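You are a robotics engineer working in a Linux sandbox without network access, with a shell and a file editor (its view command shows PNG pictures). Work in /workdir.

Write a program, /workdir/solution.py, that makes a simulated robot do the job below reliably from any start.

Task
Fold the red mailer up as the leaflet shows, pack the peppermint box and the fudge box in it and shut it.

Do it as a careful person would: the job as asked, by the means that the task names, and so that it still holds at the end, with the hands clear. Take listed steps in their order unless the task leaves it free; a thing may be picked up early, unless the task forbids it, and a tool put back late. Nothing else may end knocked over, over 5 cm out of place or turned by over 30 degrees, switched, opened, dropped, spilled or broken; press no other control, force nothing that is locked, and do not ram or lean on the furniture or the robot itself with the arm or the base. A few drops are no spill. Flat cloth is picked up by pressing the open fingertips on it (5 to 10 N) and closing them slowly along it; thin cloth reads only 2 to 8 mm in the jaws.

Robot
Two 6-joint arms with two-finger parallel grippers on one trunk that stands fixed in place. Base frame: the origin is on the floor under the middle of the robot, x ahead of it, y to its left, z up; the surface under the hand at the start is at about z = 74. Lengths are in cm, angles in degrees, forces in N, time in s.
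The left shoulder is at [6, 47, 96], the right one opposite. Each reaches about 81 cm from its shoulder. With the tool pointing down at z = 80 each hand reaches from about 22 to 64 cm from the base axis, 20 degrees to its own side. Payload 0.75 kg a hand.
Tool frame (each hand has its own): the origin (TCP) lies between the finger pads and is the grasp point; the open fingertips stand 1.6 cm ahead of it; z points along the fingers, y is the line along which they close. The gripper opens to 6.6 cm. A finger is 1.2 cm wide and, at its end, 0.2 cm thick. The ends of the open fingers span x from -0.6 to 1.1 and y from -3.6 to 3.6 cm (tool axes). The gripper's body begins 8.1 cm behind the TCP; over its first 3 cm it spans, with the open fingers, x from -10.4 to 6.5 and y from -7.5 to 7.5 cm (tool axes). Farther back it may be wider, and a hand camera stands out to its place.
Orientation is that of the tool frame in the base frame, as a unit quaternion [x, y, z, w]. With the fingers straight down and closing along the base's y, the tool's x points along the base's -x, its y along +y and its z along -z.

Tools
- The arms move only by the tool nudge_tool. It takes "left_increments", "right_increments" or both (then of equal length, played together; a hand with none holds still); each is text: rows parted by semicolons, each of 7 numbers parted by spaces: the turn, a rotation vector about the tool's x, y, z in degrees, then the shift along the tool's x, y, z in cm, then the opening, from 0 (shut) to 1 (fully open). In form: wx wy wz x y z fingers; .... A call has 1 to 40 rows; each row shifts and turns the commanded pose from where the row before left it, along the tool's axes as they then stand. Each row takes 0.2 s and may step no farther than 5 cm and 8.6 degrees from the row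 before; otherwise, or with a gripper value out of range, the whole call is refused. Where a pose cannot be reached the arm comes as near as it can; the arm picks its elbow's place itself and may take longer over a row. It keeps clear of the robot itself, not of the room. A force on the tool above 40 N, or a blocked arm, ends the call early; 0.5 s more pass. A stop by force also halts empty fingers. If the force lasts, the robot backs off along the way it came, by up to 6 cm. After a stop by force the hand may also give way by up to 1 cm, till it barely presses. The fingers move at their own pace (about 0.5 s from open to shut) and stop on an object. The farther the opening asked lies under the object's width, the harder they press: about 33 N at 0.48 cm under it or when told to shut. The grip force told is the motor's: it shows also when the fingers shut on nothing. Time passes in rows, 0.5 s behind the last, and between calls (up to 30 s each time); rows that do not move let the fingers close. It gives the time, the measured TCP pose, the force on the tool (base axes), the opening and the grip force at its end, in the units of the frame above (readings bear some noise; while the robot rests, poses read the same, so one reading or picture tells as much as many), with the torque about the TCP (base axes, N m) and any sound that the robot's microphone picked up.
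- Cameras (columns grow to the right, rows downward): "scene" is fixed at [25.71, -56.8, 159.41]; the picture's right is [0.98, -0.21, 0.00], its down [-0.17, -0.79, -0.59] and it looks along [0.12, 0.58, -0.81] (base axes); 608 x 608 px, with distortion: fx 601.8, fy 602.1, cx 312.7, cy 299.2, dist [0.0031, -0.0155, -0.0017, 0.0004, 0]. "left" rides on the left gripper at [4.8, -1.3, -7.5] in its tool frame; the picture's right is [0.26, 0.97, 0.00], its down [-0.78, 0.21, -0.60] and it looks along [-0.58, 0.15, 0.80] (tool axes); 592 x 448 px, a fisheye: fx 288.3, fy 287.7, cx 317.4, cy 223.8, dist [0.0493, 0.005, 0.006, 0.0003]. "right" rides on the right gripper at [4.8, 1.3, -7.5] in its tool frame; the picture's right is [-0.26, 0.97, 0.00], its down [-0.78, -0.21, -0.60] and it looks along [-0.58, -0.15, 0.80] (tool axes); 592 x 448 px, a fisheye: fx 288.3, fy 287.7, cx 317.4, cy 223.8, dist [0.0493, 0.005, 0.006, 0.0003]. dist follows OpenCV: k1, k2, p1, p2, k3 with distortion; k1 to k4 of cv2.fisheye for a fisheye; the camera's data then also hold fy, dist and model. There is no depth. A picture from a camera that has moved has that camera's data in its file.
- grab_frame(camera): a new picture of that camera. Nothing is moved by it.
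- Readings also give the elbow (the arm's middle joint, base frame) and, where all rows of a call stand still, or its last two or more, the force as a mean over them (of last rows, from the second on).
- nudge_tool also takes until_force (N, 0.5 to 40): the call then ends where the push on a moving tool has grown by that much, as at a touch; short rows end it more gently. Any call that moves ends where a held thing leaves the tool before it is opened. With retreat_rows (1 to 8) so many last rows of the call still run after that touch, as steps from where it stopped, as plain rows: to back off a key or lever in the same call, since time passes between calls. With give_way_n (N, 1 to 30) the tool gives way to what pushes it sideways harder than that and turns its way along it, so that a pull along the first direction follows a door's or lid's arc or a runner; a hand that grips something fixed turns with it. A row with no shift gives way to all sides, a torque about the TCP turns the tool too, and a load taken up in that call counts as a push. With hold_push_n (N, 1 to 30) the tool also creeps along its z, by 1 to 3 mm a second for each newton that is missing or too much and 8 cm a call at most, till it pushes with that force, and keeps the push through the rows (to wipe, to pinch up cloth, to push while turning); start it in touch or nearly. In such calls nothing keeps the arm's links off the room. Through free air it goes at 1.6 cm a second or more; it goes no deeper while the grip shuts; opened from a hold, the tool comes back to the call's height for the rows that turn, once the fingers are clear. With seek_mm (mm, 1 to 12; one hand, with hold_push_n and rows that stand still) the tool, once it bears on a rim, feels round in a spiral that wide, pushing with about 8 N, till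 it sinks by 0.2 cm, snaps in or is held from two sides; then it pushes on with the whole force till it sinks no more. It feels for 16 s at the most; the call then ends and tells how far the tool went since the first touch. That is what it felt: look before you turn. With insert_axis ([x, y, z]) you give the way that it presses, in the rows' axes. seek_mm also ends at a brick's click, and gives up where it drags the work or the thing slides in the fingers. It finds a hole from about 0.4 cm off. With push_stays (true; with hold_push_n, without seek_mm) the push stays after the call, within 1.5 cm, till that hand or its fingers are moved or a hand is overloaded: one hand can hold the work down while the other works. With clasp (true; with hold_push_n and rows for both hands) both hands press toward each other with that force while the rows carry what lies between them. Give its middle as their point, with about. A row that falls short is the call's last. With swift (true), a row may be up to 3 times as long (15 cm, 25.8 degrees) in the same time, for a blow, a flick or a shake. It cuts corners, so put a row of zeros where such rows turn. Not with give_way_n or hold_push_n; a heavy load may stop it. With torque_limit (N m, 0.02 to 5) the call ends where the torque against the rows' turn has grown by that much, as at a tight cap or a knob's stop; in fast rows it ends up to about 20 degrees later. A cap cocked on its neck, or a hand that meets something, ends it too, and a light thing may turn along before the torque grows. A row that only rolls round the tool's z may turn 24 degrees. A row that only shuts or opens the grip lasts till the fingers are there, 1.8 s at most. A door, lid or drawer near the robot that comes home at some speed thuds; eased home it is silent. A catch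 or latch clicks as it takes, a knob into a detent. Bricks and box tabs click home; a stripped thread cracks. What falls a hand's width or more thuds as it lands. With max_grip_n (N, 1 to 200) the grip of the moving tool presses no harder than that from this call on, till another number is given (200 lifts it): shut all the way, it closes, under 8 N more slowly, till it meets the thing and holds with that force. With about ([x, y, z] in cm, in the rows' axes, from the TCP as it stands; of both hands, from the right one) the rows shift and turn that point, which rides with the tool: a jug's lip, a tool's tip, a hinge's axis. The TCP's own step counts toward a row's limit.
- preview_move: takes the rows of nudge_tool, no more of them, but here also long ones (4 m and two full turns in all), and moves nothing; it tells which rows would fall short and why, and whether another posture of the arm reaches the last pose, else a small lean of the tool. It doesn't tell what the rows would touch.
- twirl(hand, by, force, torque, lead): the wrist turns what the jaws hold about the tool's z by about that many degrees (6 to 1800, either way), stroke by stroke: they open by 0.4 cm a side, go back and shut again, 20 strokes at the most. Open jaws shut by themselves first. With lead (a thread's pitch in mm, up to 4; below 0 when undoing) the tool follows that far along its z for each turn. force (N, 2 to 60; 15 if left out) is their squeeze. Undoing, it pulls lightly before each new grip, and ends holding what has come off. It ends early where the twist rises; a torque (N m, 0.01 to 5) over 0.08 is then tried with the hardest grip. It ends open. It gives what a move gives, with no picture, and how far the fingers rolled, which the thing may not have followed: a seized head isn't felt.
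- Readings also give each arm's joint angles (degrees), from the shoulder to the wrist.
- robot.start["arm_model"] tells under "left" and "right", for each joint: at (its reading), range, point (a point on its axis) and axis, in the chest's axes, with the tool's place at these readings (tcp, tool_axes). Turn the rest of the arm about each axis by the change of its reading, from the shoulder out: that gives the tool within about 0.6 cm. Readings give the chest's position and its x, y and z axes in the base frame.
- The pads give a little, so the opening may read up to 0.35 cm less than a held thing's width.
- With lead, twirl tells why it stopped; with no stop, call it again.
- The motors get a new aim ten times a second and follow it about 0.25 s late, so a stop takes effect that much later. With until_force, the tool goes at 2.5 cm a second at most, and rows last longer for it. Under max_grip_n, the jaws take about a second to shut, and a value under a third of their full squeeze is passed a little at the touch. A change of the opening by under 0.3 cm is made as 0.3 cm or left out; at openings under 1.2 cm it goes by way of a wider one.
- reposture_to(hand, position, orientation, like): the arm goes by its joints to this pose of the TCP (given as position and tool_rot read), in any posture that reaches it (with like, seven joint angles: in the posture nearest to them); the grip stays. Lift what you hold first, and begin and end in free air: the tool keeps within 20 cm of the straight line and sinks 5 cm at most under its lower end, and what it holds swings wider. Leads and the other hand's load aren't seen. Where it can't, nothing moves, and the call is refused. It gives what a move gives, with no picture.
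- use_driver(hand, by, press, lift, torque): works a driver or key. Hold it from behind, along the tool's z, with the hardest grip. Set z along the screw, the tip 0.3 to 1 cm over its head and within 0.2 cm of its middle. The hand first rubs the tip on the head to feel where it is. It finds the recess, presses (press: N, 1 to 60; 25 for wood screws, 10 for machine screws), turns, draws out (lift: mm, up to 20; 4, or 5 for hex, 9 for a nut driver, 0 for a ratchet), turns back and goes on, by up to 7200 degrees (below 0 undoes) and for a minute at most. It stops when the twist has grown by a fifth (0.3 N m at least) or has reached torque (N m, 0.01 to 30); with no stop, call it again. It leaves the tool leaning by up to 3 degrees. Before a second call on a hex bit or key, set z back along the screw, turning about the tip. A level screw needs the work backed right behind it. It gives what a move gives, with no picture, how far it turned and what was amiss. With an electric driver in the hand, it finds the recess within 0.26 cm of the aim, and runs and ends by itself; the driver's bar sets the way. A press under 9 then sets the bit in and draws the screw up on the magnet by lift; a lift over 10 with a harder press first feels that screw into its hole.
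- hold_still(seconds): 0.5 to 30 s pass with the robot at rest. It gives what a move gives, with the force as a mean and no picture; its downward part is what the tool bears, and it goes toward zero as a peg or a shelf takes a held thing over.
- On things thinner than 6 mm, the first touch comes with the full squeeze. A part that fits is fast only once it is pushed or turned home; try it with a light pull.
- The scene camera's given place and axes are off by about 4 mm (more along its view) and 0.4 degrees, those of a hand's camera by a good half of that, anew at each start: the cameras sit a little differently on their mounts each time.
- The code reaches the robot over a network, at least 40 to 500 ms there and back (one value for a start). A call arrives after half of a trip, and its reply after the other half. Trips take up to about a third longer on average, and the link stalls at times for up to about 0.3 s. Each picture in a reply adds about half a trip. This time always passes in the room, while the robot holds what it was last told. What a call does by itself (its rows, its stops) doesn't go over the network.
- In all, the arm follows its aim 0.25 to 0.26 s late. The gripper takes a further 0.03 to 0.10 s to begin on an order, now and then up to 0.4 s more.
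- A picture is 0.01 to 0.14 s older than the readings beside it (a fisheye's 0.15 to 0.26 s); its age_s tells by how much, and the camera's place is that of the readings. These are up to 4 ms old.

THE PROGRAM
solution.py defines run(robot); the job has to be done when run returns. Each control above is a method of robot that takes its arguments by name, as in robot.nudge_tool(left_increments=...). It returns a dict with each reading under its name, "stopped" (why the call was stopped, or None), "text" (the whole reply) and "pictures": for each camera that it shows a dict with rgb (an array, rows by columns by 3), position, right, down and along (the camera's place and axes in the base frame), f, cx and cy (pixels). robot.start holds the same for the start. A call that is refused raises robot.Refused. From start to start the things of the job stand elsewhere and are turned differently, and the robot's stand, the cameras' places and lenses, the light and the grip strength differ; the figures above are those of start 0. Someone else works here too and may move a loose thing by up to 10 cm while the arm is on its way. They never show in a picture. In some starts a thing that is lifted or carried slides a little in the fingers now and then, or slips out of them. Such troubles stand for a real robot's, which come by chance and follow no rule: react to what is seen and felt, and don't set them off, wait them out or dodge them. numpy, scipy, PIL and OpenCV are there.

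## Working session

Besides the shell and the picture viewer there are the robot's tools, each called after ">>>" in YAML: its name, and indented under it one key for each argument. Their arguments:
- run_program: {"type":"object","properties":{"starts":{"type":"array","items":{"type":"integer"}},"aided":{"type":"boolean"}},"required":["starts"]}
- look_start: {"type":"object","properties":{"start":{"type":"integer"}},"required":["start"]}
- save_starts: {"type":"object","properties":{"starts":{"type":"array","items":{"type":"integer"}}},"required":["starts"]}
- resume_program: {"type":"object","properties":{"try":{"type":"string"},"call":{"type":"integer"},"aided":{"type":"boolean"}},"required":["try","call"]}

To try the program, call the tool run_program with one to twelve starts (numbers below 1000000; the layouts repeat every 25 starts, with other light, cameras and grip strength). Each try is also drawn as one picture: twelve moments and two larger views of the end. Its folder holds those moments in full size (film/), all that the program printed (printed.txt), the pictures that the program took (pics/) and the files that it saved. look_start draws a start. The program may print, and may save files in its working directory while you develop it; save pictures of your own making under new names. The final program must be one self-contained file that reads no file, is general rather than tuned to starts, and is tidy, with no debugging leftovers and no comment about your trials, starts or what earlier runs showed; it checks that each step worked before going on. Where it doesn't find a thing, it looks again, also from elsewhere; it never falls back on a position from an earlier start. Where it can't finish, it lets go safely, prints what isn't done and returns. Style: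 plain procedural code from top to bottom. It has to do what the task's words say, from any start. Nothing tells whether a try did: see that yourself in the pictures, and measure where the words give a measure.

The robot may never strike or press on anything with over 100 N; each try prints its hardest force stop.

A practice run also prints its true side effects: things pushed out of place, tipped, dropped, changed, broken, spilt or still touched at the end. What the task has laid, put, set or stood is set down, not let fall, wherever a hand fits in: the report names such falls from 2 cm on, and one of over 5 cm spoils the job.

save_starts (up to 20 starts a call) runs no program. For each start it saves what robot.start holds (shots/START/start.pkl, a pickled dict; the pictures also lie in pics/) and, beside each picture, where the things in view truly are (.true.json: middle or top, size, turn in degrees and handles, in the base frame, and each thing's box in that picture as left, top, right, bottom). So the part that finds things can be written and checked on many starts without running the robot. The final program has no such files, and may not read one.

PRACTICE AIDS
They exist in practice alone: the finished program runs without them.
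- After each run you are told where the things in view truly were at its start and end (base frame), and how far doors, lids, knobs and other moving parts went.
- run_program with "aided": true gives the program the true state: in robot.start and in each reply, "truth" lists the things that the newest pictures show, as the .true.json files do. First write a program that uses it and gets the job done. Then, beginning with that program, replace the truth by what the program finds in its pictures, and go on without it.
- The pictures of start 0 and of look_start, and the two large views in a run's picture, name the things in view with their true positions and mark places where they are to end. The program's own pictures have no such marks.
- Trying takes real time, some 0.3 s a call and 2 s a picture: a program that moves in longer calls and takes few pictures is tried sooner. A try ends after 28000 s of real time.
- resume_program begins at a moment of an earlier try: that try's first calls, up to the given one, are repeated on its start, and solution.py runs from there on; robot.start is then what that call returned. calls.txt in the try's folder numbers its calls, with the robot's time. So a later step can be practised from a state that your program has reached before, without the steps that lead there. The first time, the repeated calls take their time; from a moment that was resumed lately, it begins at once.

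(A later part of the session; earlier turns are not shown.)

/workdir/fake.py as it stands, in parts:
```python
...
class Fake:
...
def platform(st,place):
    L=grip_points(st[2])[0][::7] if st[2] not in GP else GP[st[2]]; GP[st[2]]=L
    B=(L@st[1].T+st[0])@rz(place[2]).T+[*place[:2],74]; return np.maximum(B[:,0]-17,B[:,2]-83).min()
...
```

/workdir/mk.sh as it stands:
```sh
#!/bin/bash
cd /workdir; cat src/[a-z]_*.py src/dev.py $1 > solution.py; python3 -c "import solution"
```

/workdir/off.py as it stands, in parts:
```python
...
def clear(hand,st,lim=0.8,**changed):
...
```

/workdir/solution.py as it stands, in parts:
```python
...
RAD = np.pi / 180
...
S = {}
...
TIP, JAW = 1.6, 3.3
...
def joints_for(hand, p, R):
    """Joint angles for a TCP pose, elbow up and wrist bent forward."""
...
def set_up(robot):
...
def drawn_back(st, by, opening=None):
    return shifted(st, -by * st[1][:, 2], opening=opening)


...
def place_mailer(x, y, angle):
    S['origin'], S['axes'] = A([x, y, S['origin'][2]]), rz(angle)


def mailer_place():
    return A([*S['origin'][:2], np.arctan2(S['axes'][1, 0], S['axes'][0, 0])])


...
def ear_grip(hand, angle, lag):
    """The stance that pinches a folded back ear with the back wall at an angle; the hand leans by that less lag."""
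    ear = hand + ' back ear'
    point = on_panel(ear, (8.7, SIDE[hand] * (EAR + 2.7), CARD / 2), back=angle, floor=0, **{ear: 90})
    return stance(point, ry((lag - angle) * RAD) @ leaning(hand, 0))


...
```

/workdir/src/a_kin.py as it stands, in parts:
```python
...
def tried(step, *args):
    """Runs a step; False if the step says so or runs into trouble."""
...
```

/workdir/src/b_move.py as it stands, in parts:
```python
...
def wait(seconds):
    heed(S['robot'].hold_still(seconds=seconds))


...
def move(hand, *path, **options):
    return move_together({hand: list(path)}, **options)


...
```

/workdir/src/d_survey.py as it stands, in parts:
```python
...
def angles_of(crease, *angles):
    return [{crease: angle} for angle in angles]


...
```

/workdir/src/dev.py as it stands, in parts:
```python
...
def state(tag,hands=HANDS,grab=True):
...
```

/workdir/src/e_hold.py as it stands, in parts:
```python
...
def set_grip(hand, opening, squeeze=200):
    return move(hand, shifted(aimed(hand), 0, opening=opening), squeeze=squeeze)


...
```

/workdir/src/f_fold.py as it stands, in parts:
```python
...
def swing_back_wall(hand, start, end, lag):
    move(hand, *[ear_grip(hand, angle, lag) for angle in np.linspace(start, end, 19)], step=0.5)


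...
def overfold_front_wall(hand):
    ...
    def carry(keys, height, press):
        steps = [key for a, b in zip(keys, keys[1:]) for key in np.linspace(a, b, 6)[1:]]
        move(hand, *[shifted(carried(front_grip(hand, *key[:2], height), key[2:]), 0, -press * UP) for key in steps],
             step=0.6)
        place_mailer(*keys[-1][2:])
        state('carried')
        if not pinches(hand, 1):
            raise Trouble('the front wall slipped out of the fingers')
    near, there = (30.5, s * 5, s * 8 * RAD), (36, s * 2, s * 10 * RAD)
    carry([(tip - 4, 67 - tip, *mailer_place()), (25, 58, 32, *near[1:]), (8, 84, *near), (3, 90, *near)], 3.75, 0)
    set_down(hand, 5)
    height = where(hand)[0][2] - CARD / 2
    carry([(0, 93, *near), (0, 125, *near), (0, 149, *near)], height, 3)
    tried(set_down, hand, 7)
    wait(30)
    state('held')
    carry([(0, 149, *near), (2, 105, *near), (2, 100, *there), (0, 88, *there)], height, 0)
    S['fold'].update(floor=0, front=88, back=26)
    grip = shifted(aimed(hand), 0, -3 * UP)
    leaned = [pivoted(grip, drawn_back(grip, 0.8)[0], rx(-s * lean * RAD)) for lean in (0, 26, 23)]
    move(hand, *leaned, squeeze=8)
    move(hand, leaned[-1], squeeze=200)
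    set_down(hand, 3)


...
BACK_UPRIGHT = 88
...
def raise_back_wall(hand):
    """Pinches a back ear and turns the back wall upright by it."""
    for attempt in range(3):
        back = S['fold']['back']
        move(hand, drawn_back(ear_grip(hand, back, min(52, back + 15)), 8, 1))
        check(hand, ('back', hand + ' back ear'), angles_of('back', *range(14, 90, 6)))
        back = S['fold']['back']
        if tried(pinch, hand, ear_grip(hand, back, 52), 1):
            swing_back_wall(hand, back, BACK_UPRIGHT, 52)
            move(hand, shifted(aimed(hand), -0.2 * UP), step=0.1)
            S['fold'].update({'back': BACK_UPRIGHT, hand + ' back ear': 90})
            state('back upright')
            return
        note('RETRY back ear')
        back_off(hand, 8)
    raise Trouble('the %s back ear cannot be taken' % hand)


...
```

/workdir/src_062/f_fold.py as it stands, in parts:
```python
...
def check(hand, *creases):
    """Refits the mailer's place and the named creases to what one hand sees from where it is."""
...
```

```bash
cd /workdir && cat off.py | head -60; cat > t1.py <<'EOF'
from off import *
import solution as M
from fake import Fake, platform
set_up(Fake(3))
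for pl in ((36.5,2,12),(37.2,2,13),(35.5,2,10)):
    place_mailer(pl[0],pl[1],pl[2]*RAD); print(pl)
    for lag in (52,48,44,40,36):
        out=''
        for B in (6,10,14,18,88):
            S['fold'].update({'back':B,'left back ear':90,'front':85})
            g=ear_grip('left',B,lag)
            try:
                qs=[joints_for('left',S['origin']+S['axes']@st[0]-TIP*(S['axes']@st[1])[:,2],S['axes']@st[1])/RAD for st in (g,drawn_back(g,4),drawn_back(g,7))]
                out+=f' B{B}: q1 {max(q[1] for q in qs):.0f} q4 {max(q[4] for q in qs):.0f}'
                if B==88: out+=f' plat {min(platform(st,mailer_place()) for st in (g,drawn_back(g,7,0.8))):.1f} q{np.round(qs[0])} {clear("left",g)}'
            except Trouble: out+=f' B{B}: --'
        print(lag,out)
EOF
python3 t1.py
```

```text
import pickle,glob,json
from solution import *
import solution
def load(path):
    d=pickle.load(open(glob.glob(path)[0],'rb')); S.clear(); S.update(d['S']); vs=[]
    for v in d['views']:
        S['reading']=d['S']['reading']; w=prepared(v,'scene'); w.update(name=v['name'],q=v['q']); vs.append(w)
    return vs
def true_place(n):
    T={t['name']:t for t in json.load(open(f'/workdir/shots/{n}/pics/000_scene.true.json'))['things']}
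    c=A(T['red mailer']['centre'][:2]); P=[];Q=[]
    inv={v:k for k,v in MY.items()}
    for k,t in T.items():
        if 'handles' in t and 'flap' not in k:
            nm=inv[SH[k]]; s=SIDE[nm.split()[0]]
            Q.append((0,s*22.23) if 'inner' in nm else (18.63,s*13.3) if 'wing' in nm else (8.28 if 'back' in nm else -8.28,s*13.94)); P.append(t['handles'][0][:2])
    P=A(P)-c;Q=A(Q); a=np.arctan2((Q[:,0]*P[:,1]-Q[:,1]*P[:,0]).sum(),(P*Q).sum())
    return A([*c,a])

# ---- gripper clearance checker (tool axes, origin at the mid tip)
def _box(x0,x1,y0,y1,d0,d1,h=0.7):
    g=np.stack(np.meshgrid(*[np.linspace(a,b,int(abs(b-a)/h)+2) for a,b in((x0,x1),(y0,y1),(-d0,-d1))]),-1).reshape(-1,3)
    return g
def grip_points(o):
    P=[];N=[]
    for f in(1,-1):
        for d in np.arange(0,9.7,0.25):
            w=min(0.5+0.315*d,2.85);t=min(0.2+0.4*d,2.4)
            for x in np.linspace(-w,w,int(2*w/0.3)+2):
                for y in np.linspace(0,t,int(t/0.3)+2): P.append((x,f*(JAW*o+y),-d));N.append('f%+d'%f)
    for n,b in(('rail',(-3,3,-7.5,7.5,9.7,12.7)),('body',(-3,3,-4,4,12.7,22)),('cam',(3,6.5,-3,3,9,12.5)),('big',(-10.4,-3,-2.5,2.5,10,15))):
        g=_box(*b);P+=list(g);N+=[n]*len(g)
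    return A(P),A(N)
_GP={}
def clear(hand,st,lim=0.8,**changed):
    o=round(st[2],2)
    if o not in _GP:_GP[o]=grip_points(o)
    L,N=_GP[o];P=L@st[1].T+st[0];out=[]
    fr=panel_frames({**S['fold'],**changed})
    for name in PANELS:
        R,t=fr[name];Q=(P-t)@R;dz=np.abs(Q[:,2]-.15)-.15;i=np.flatnonzero(dz<lim)
        if not len(i):continue
        poly=A(PANELS[name][3]);a=poly;b=np.roll(poly,-1,0);e=b-a;q=Q[i,:2][:,None]-a
        tt=np.clip((q*e).sum(-1)/(e*e).sum(-1),0,1);de=np.linalg.norm(q-tt[...,None]*e,axis=-1).min(1)
        cr=e[:,0]*q[...,1]-e[:,1]*q[...,0];ins=(cr>=0).all(1)|(cr<=0).all(1)
        d=np.where(ins,dz[i],np.hypot(de,np.maximum(dz[i],0)))
        if d.min()<lim:
            j=i[d<max(d.min(),0)+0.03];k=j[np.argmin(L[j,2])]
            out.append('%s %.1f(%s d%.1f)'%(MY.get(name,name),d.min(),N[k],-L[k,2]))
    k=P[:,2].argmin()
    if P[k,2]<lim:out.append('table %.1f(%s d%.1f)'%(P[k,2],N[k],-L[k,2]))
    B=P@S['axes'].T+S['origin'];m=np.maximum(B[:,0]-17,B[:,2]-83)
    if m.min()<2:out.append('platform %.1f(%s)'%(m.min(),N[m.argmin()]))
    try:
        R=S['axes']@st[1];q=np.round(joints_for(hand,S['origin']+S['axes']@st[0]-TIP*R[:,2],R)/RAD).astype(int)
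        bad=np.any(q*RAD<LOWEST)or np.any(q*RAD>HIGHEST)
        out.append('q'+str(q.tolist())+(' BAD' if bad else ''))
    except Trouble: out.append('UNREACHABLE')
    return '; '.join(out)
def pts(st):
(36.5, 2, 12)
52  B6: -- B10: -- B14: -- B18: -- B88: q1 35 q4 53 plat 5.3 q[ 63.  35. 103. -53.  45. 115.] L 0.5(big d10.0); T 0.5(big d10.0); lbe -0.1(f+1 d2.8); lw 0.8(big d10.0); q[63, 35, 103, -53, 45, 115]
48  B6: -- B10: -- B14: -- B18: q1 61 q4 106 B88: q1 36 q4 54 plat 4.2 q[ 65.  36. 103. -59.  47. 121.] F 0.6(cam d9.0); lfe 0.7(cam d9.0); lbe -0.1(f+1 d2.8); q[65, 36, 103, -59, 47, 121]
44  B6: -- B10: -- B14: q1 62 q4 106 B18: q1 55 q4 99 B88: q1 37 q4 56 plat 3.0 q[ 66.  37. 104. -63.  49. 126.] F 0.3(cam d9.0); lfe 0.4(cam d9.0); lbe -0.1(f+1 d2.8); q[66, 37, 104, -63, 49, 126]
40  B6: -- B10: q1 62 q4 107 B14: q1 56 q4 100 B18: q1 52 q4 94 B88: q1 39 q4 59 plat 2.3 q[ 68.  39. 104. -68.  52. 131.] F 0.1(cam d9.0); lfe 0.1(cam d9.0); lbe -0.1(f+1 d3.0); q[68, 39, 104, -68, 52, 131]
36  B6: q1 63 q4 107 B10: q1 57 q4 100 B14: q1 52 q4 94 B18: q1 49 q4 88 B88: q1 40 q4 61 plat 1.8 q[ 69.  40. 104. -72.  55. 136.] F -0.1(cam d9.0); lfe -0.1(cam d9.0); lbe -0.1(f+1 d3.0); q[69, 40, 104, -72, 55, 136]
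(37.2, 2, 13)
52  B6: -- B10: -- B14: -- B18: -- B88: q1 36 q4 53 plat 5.3 q[ 63.  36. 102. -52.  46. 114.] L 0.5(big d10.0); T 0.5(big d10.0); lbe -0.1(f+1 d2.8); lw 0.8(big d10.0); q[63, 36, 102, -52, 46, 114]
48  B6: -- B10: -- B14: -- B18: q1 62 q4 106 B88: q1 37 q4 55 plat 4.2 q[ 64.  37. 102. -58.  48. 120.] F 0.6(cam d9.0); lfe 0.7(cam d9.0); lbe -0.1(f+1 d2.8); q[64, 37, 102, -58, 48, 120]
44  B6: -- B10: -- B14: q1 63 q4 107 B18: q1 56 q4 100 B88: q1 38 q4 57 plat 3.4 q[ 66.  38. 103. -63.  50. 126.] F 0.3(cam d9.0); lfe 0.4(cam d9.0); lbe -0.1(f+1 d2.8); q[66, 38, 103, -63, 50, 126]
40  B6: -- B10: q1 64 q4 108 B14: q1 57 q4 100 B18: q1 52 q4 94 B88: q1 39 q4 59 plat 2.9 q[ 67.  39. 103. -67.  53. 131.] F 0.1(cam d9.0); lfe 0.1(cam d9.0); lbe -0.1(f+1 d3.0); q[67, 39, 103, -67, 53, 131]
36  B6: q1 65 q4 108 B10: q1 57 q4 101 B14: q1 53 q4 94 B18: q1 50 q4 89 B88: q1 41 q4 62 plat 2.4 q[ 68.  41. 103. -71.  55. 135.] F -0.1(cam d9.0); lfe -0.1(cam d9.0); lbe -0.1(f+1 d3.0); q[68, 41, 103, -71, 55, 135]
(35.5, 2, 10)
52  B6: -- B10: -- B14: -- B18: q1 69 q4 115 B88: q1 34 q4 52 plat 5.3 q[ 64.  34. 105. -54.  44. 115.] L 0.5(big d10.0); T 0.5(big d10.0); lbe -0.1(f+1 d2.8); lw 0.8(big d10.0); q[64, 34, 105, -54, 44, 115]
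48  B6: -- B10: -- B14: -- B18: q1 60 q4 106 B88: q1 35 q4 53 plat 4.2 q[ 65.  35. 105. -60.  46. 121.] F 0.6(cam d9.0); lfe 0.7(cam d9.0); lbe -0.1(f+1 d2.8); q[65, 35, 105, -60, 46, 121]
44  B6: -- B10: -- B14: q1 61 q4 106 B18: q1 55 q4 99 B88: q1 37 q4 55 plat 3.0 q[ 67.  37. 106. -65.  48. 127.] F 0.3(cam d9.0); lfe 0.4(cam d9.0); lbe -0.1(f+1 d2.8); q[67, 37, 106, -65, 48, 127]
40  B6: -- B10: q1 62 q4 107 B14: q1 56 q4 100 B18: q1 51 q4 94 B88: q1 38 q4 57 plat 1.7 q[ 68.  38. 106. -70.  51. 132.] F 0.1(cam d9.0); lfe 0.1(cam d9.0); lbe -0.1(f+1 d3.0); q[68, 38, 106, -70, 51, 132]
36  B6: q1 63 q4 107 B10: q1 56 q4 100 B14: q1 52 q4 94 B18: q1 49 q4 88 B88: q1 39 q4 60 plat 1.2 q[ 70.  39. 106. -73.  54. 137.] F -0.1(cam d9.0); lfe -0.1(cam d9.0); lbe -0.1(f+1 d3.0); q[70, 39, 106, -73, 54, 137]
```

```bash
cd /workdir && for f in 065_start13 065_start2 063_start3; do echo "# $f"; grep -v ^posture runs/$f/log.txt | grep -B3 -A3 'RETRY grasp' | cut -c1-170; done; grep -h -E 'ODD (54|58)' -B2 -A3 runs/065_start11/log.txt | cut -c1-170; grep -c . runs/065_start11/calls.txt; grep -h '^sight' runs/065_*/log.txt | awk '{print $4}' | sort -n | tr '\n' ' '
```

```text
# 065_start13
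sight fudge box 0.02 [ 30.62 -29.66   2.96]
gripped M(-0.6,0.2,0.1,y-1,t0) p(34.8,46.8,0.8,y-135,t0) f(29.4,-29.9,0.9,y-11,t0) |r -24.0,-28.9,0.3 e-0.0,-0.0,-0.1 f11 w5.13 
ODD 58 {'stopped in row 4 (right hand)': 'the held thing left the tool; the commanded pose is now the measured one'}
RETRY grasp
sight fudge box 0.02 [ 30.57 -29.75   2.96]
gripped M(-0.6,0.2,0.1,y-1,t0) p(34.8,46.8,0.8,y-135,t0) f(29.4,-30.0,0.9,y-12,t0) |r -24.1,-28.9,0.3 e-0.0,-0.0,-0.1 f9 w5.13 
parked True M(-0.6,0.2,0.1,y-1,t0) p(34.8,46.8,0.8,y-135,t0) f(47.3,-42.5,0.9,y129,t0) |r -17.8,-50.0,0.3 e-0.0,0.1,-0.1 f5 
# 065_start2
== survey done, call 33, t=43 M(0.2,-0.5,0.1,y-1,t0) |l 2.9,14.0,13.9 e0.0,0.1,-0.2 f5 |r -0.4,-14.5,14.7 e-0.2,-0.2,-0.3 f2 
sight fudge box 0.02 [ 32.72 -33.12   1.82]
gripped M(0.2,-0.5,0.1,y-1,t0) p(49.8,35.8,0.8,y2,t0) f(32.9,-41.4,0.9,y-76,t0) |r -4.4,-33.0,0.3 e-0.1,0.0,-0.1 f6 
RETRY grasp
sight fudge box 0.33 [ 32.44 -39.48   1.82]
sight fudge box 0.02 [ 32.81 -41.16   1.83]
gripped M(0.2,-0.5,0.1,y-1,t0) p(49.8,35.8,0.8,y2,t0) f(32.7,-41.5,0.9,y-76,t0) |r -5.6,-41.1,0.4 e-0.1,-0.1,-0.0 f8 w5.13 
# 063_start3
== survey done, call 33, t=40 M(0.2,0.6,0.1,y0,t0) |l 7.6,13.5,14.7 e-0.0,0.1,-0.1 f4 |r -4.9,-11.9,13.3 e-0.0,-0.0,-0.0 f3 
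sight peppermint box 0.03 [46.71 26.57  0.73]
gripped M(0.2,0.6,0.1,y0,t0) p(48.6,36.0,0.8,y43,t0) f(35.1,-32.0,0.9,y-132,t0) |l 22.0,18.5,0.2 e0.0,-0.0,-0.2 f8 
RETRY grasp
sight peppermint box 0.00 [48.97 35.49  0.73]
sight peppermint box 0.04 [48.94 35.37  0.73]
gripped M(0.2,0.6,0.1,y0,t0) p(48.5,36.1,0.9,y42,t0) f(35.1,-32.0,0.9,y-132,t0) |l 27.4,25.6,0.2 e-0.1,-0.1,-0.2 f12 w4.71 
posture [  24.   41.   95.   27.   66. -173.]
gripped M(0.2,-0.4,0.1,y-0,t0) p(37.0,24.2,0.8,y-179,t0) f(53.1,-33.5,0.9,y152,t0) |l 2.8,27.3,0.2 e-0.3,0.1,-0.2 f7 w4.72 
ODD 54 {'stopped in row 6 (left hand)': 'the held thing left the tool; the commanded pose is now the measured one'}
parked False M(0.2,-0.4,0.1,y-0,t0) p(39.0,26.3,0.8,y168,t0) f(53.1,-33.5,0.9,y152,t0) |l 7.1,31.2,3.2 e0.1,-0.1,0.0 f7 
posture [  26.   27.  116.   20.   32. -182.]
posture [  26.   15.  114.   17.   46. -177.]
585
0.00 0.01 0.01 0.01 0.01 0.01 0.01 0.01 0.01 0.01 0.02 0.02 0.02 0.02 0.02 0.02 0.02 0.02 0.02 0.02 0.02 0.02 0.02 0.03 0.03 0.03 0.03 0.04 0.04 0.04 0.04 0.33 
```

```bash
cd /workdir
python3 - <<'EOF'
def sub(f,a,b,n=1):
    s=open(f).read(); assert s.count(a)>=1,(f,a); open(f,'w').write(s.replace(a,b) if n==0 else s.replace(a,b,n))
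f='src/f_fold.py'
sub(f,'''    carry([(0, 93, *near), (0, 125, *near), (0, 149, *near)], height, 3)
    tried(set_down, hand, 7)
    wait(30)
    state('held')
    carry([(0, 149, *near),''','''    carry([(0, 93, *near), (0, 125, *near), (0, 148, *near)], height, 3)
    for _ in range(2):
        tried(set_down, hand, 7)
        wait(30)
        state('held')
    carry([(0, 148, *near),''')
sub(f,"floor=0, front=88, back=26","floor=0, front=88, back=18")
sub(f,'''        check(hand, ('back', hand + ' back ear'), angles_of('back', *range(14, 90, 6)))
        back = S['fold']['back']
        if tried(pinch, hand, ear_grip(hand, back, 52), 1):
            swing_back_wall(hand, back, BACK_UPRIGHT, 52)
''','''        check(hand, ('back', hand + ' back ear'), angles_of('back', *range(8, 90, 6)))
        back = S['fold']['back']
        if tried(pinch, hand, ear_grip(hand, back, min(52, back + 26)), 1):
            if back < 26:
                move(hand, *[ear_grip(hand, angle, angle + 26) for angle in np.linspace(back, 26, 4)], step=0.2,
                     squeeze=8)
                set_grip(hand, 0)
                state('lifted')
            swing_back_wall(hand, max(back, 26), BACK_UPRIGHT, 52)
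''')
EOF
cat > strip.py <<'EOF'
"""src/[a-z]_*.py -> final.py without debug lines"""
import glob,re,ast,sys
out=[]
for f in sorted(glob.glob('/workdir/src/[a-z]_*.py')):
    for l in open(f).read().split('\n')[:-1]:
        if re.match(r'\s*(state|note|belief|keep|note_call|note_heard)\(',l): continue
        out.append(l)
s='\n'.join(out).rstrip('\n')+'\n'
ast.parse(s)
for i,l in enumerate(s.split('\n')):
    if len(l)>120: print('long',i+1,l)
    if re.search(r'\b(state|note|belief|keep)\(',l): print('debug',i+1,l)
open('/workdir/final.py','w').write(s); print(len(out),'lines')
EOF
python3 strip.py; python3 -m pyflakes final.py 2>&1 | head; ./mk.sh exp.py && python3 fake.py back | sed -n 5,10p
```

```text
1607 lines
python3.13: No module named pyflakes
front   t= 308  l: lo[ 22 -31  17 -50] hi[ 63  48  97 128] jump5 plat2.4 r: lo[ 14 -86  36  20] hi[ 57  21 104 148] jump5 plat1.6 apart 3.9 swing_back_wall
back    t= 351  l: lo[ 18 -54  21 -40] hi[ 55  22  94 115] jump4 plat4.3 r: lo[ 9 13 27 24] hi[33 63 89 92] jump4 plat3.4 apart 3.6 sweep_and_clamp
     ('right', 'set_grip') -0.0 [-5.5 -6.5  3. ] F -0.1(f-1 d4.5); rfe -0.0(f-1 d4.8); q[48, 33, 105, 48, 32, 89]
side1   t= 496  l: lo[ 33 -60  39 115] hi[ 35 -54  44 122] jump2 plat6.8 r: lo[  10  -26   25 -160] hi[ 40  72  58 157] jump5 plat6.5 apart 2.2 roll_side_again
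ear4    t= 535  l: lo[  9 -54  28  72] hi[ 35  61  53 115] jump5 plat4.7 r: lo[  12  -18   44 -126] hi[38 17 52 31] jump5 plat5.9 apart 4.0 back_off
side2   t= 679  l: lo[  12  -25   26 -159] hi[ 42  70  59 155] jump5 plat8.2 r: lo[  31  -18   37 -104] hi[  34  -17   44 -103] jump4 plat5.7 apart 2.1 roll_side_again
```

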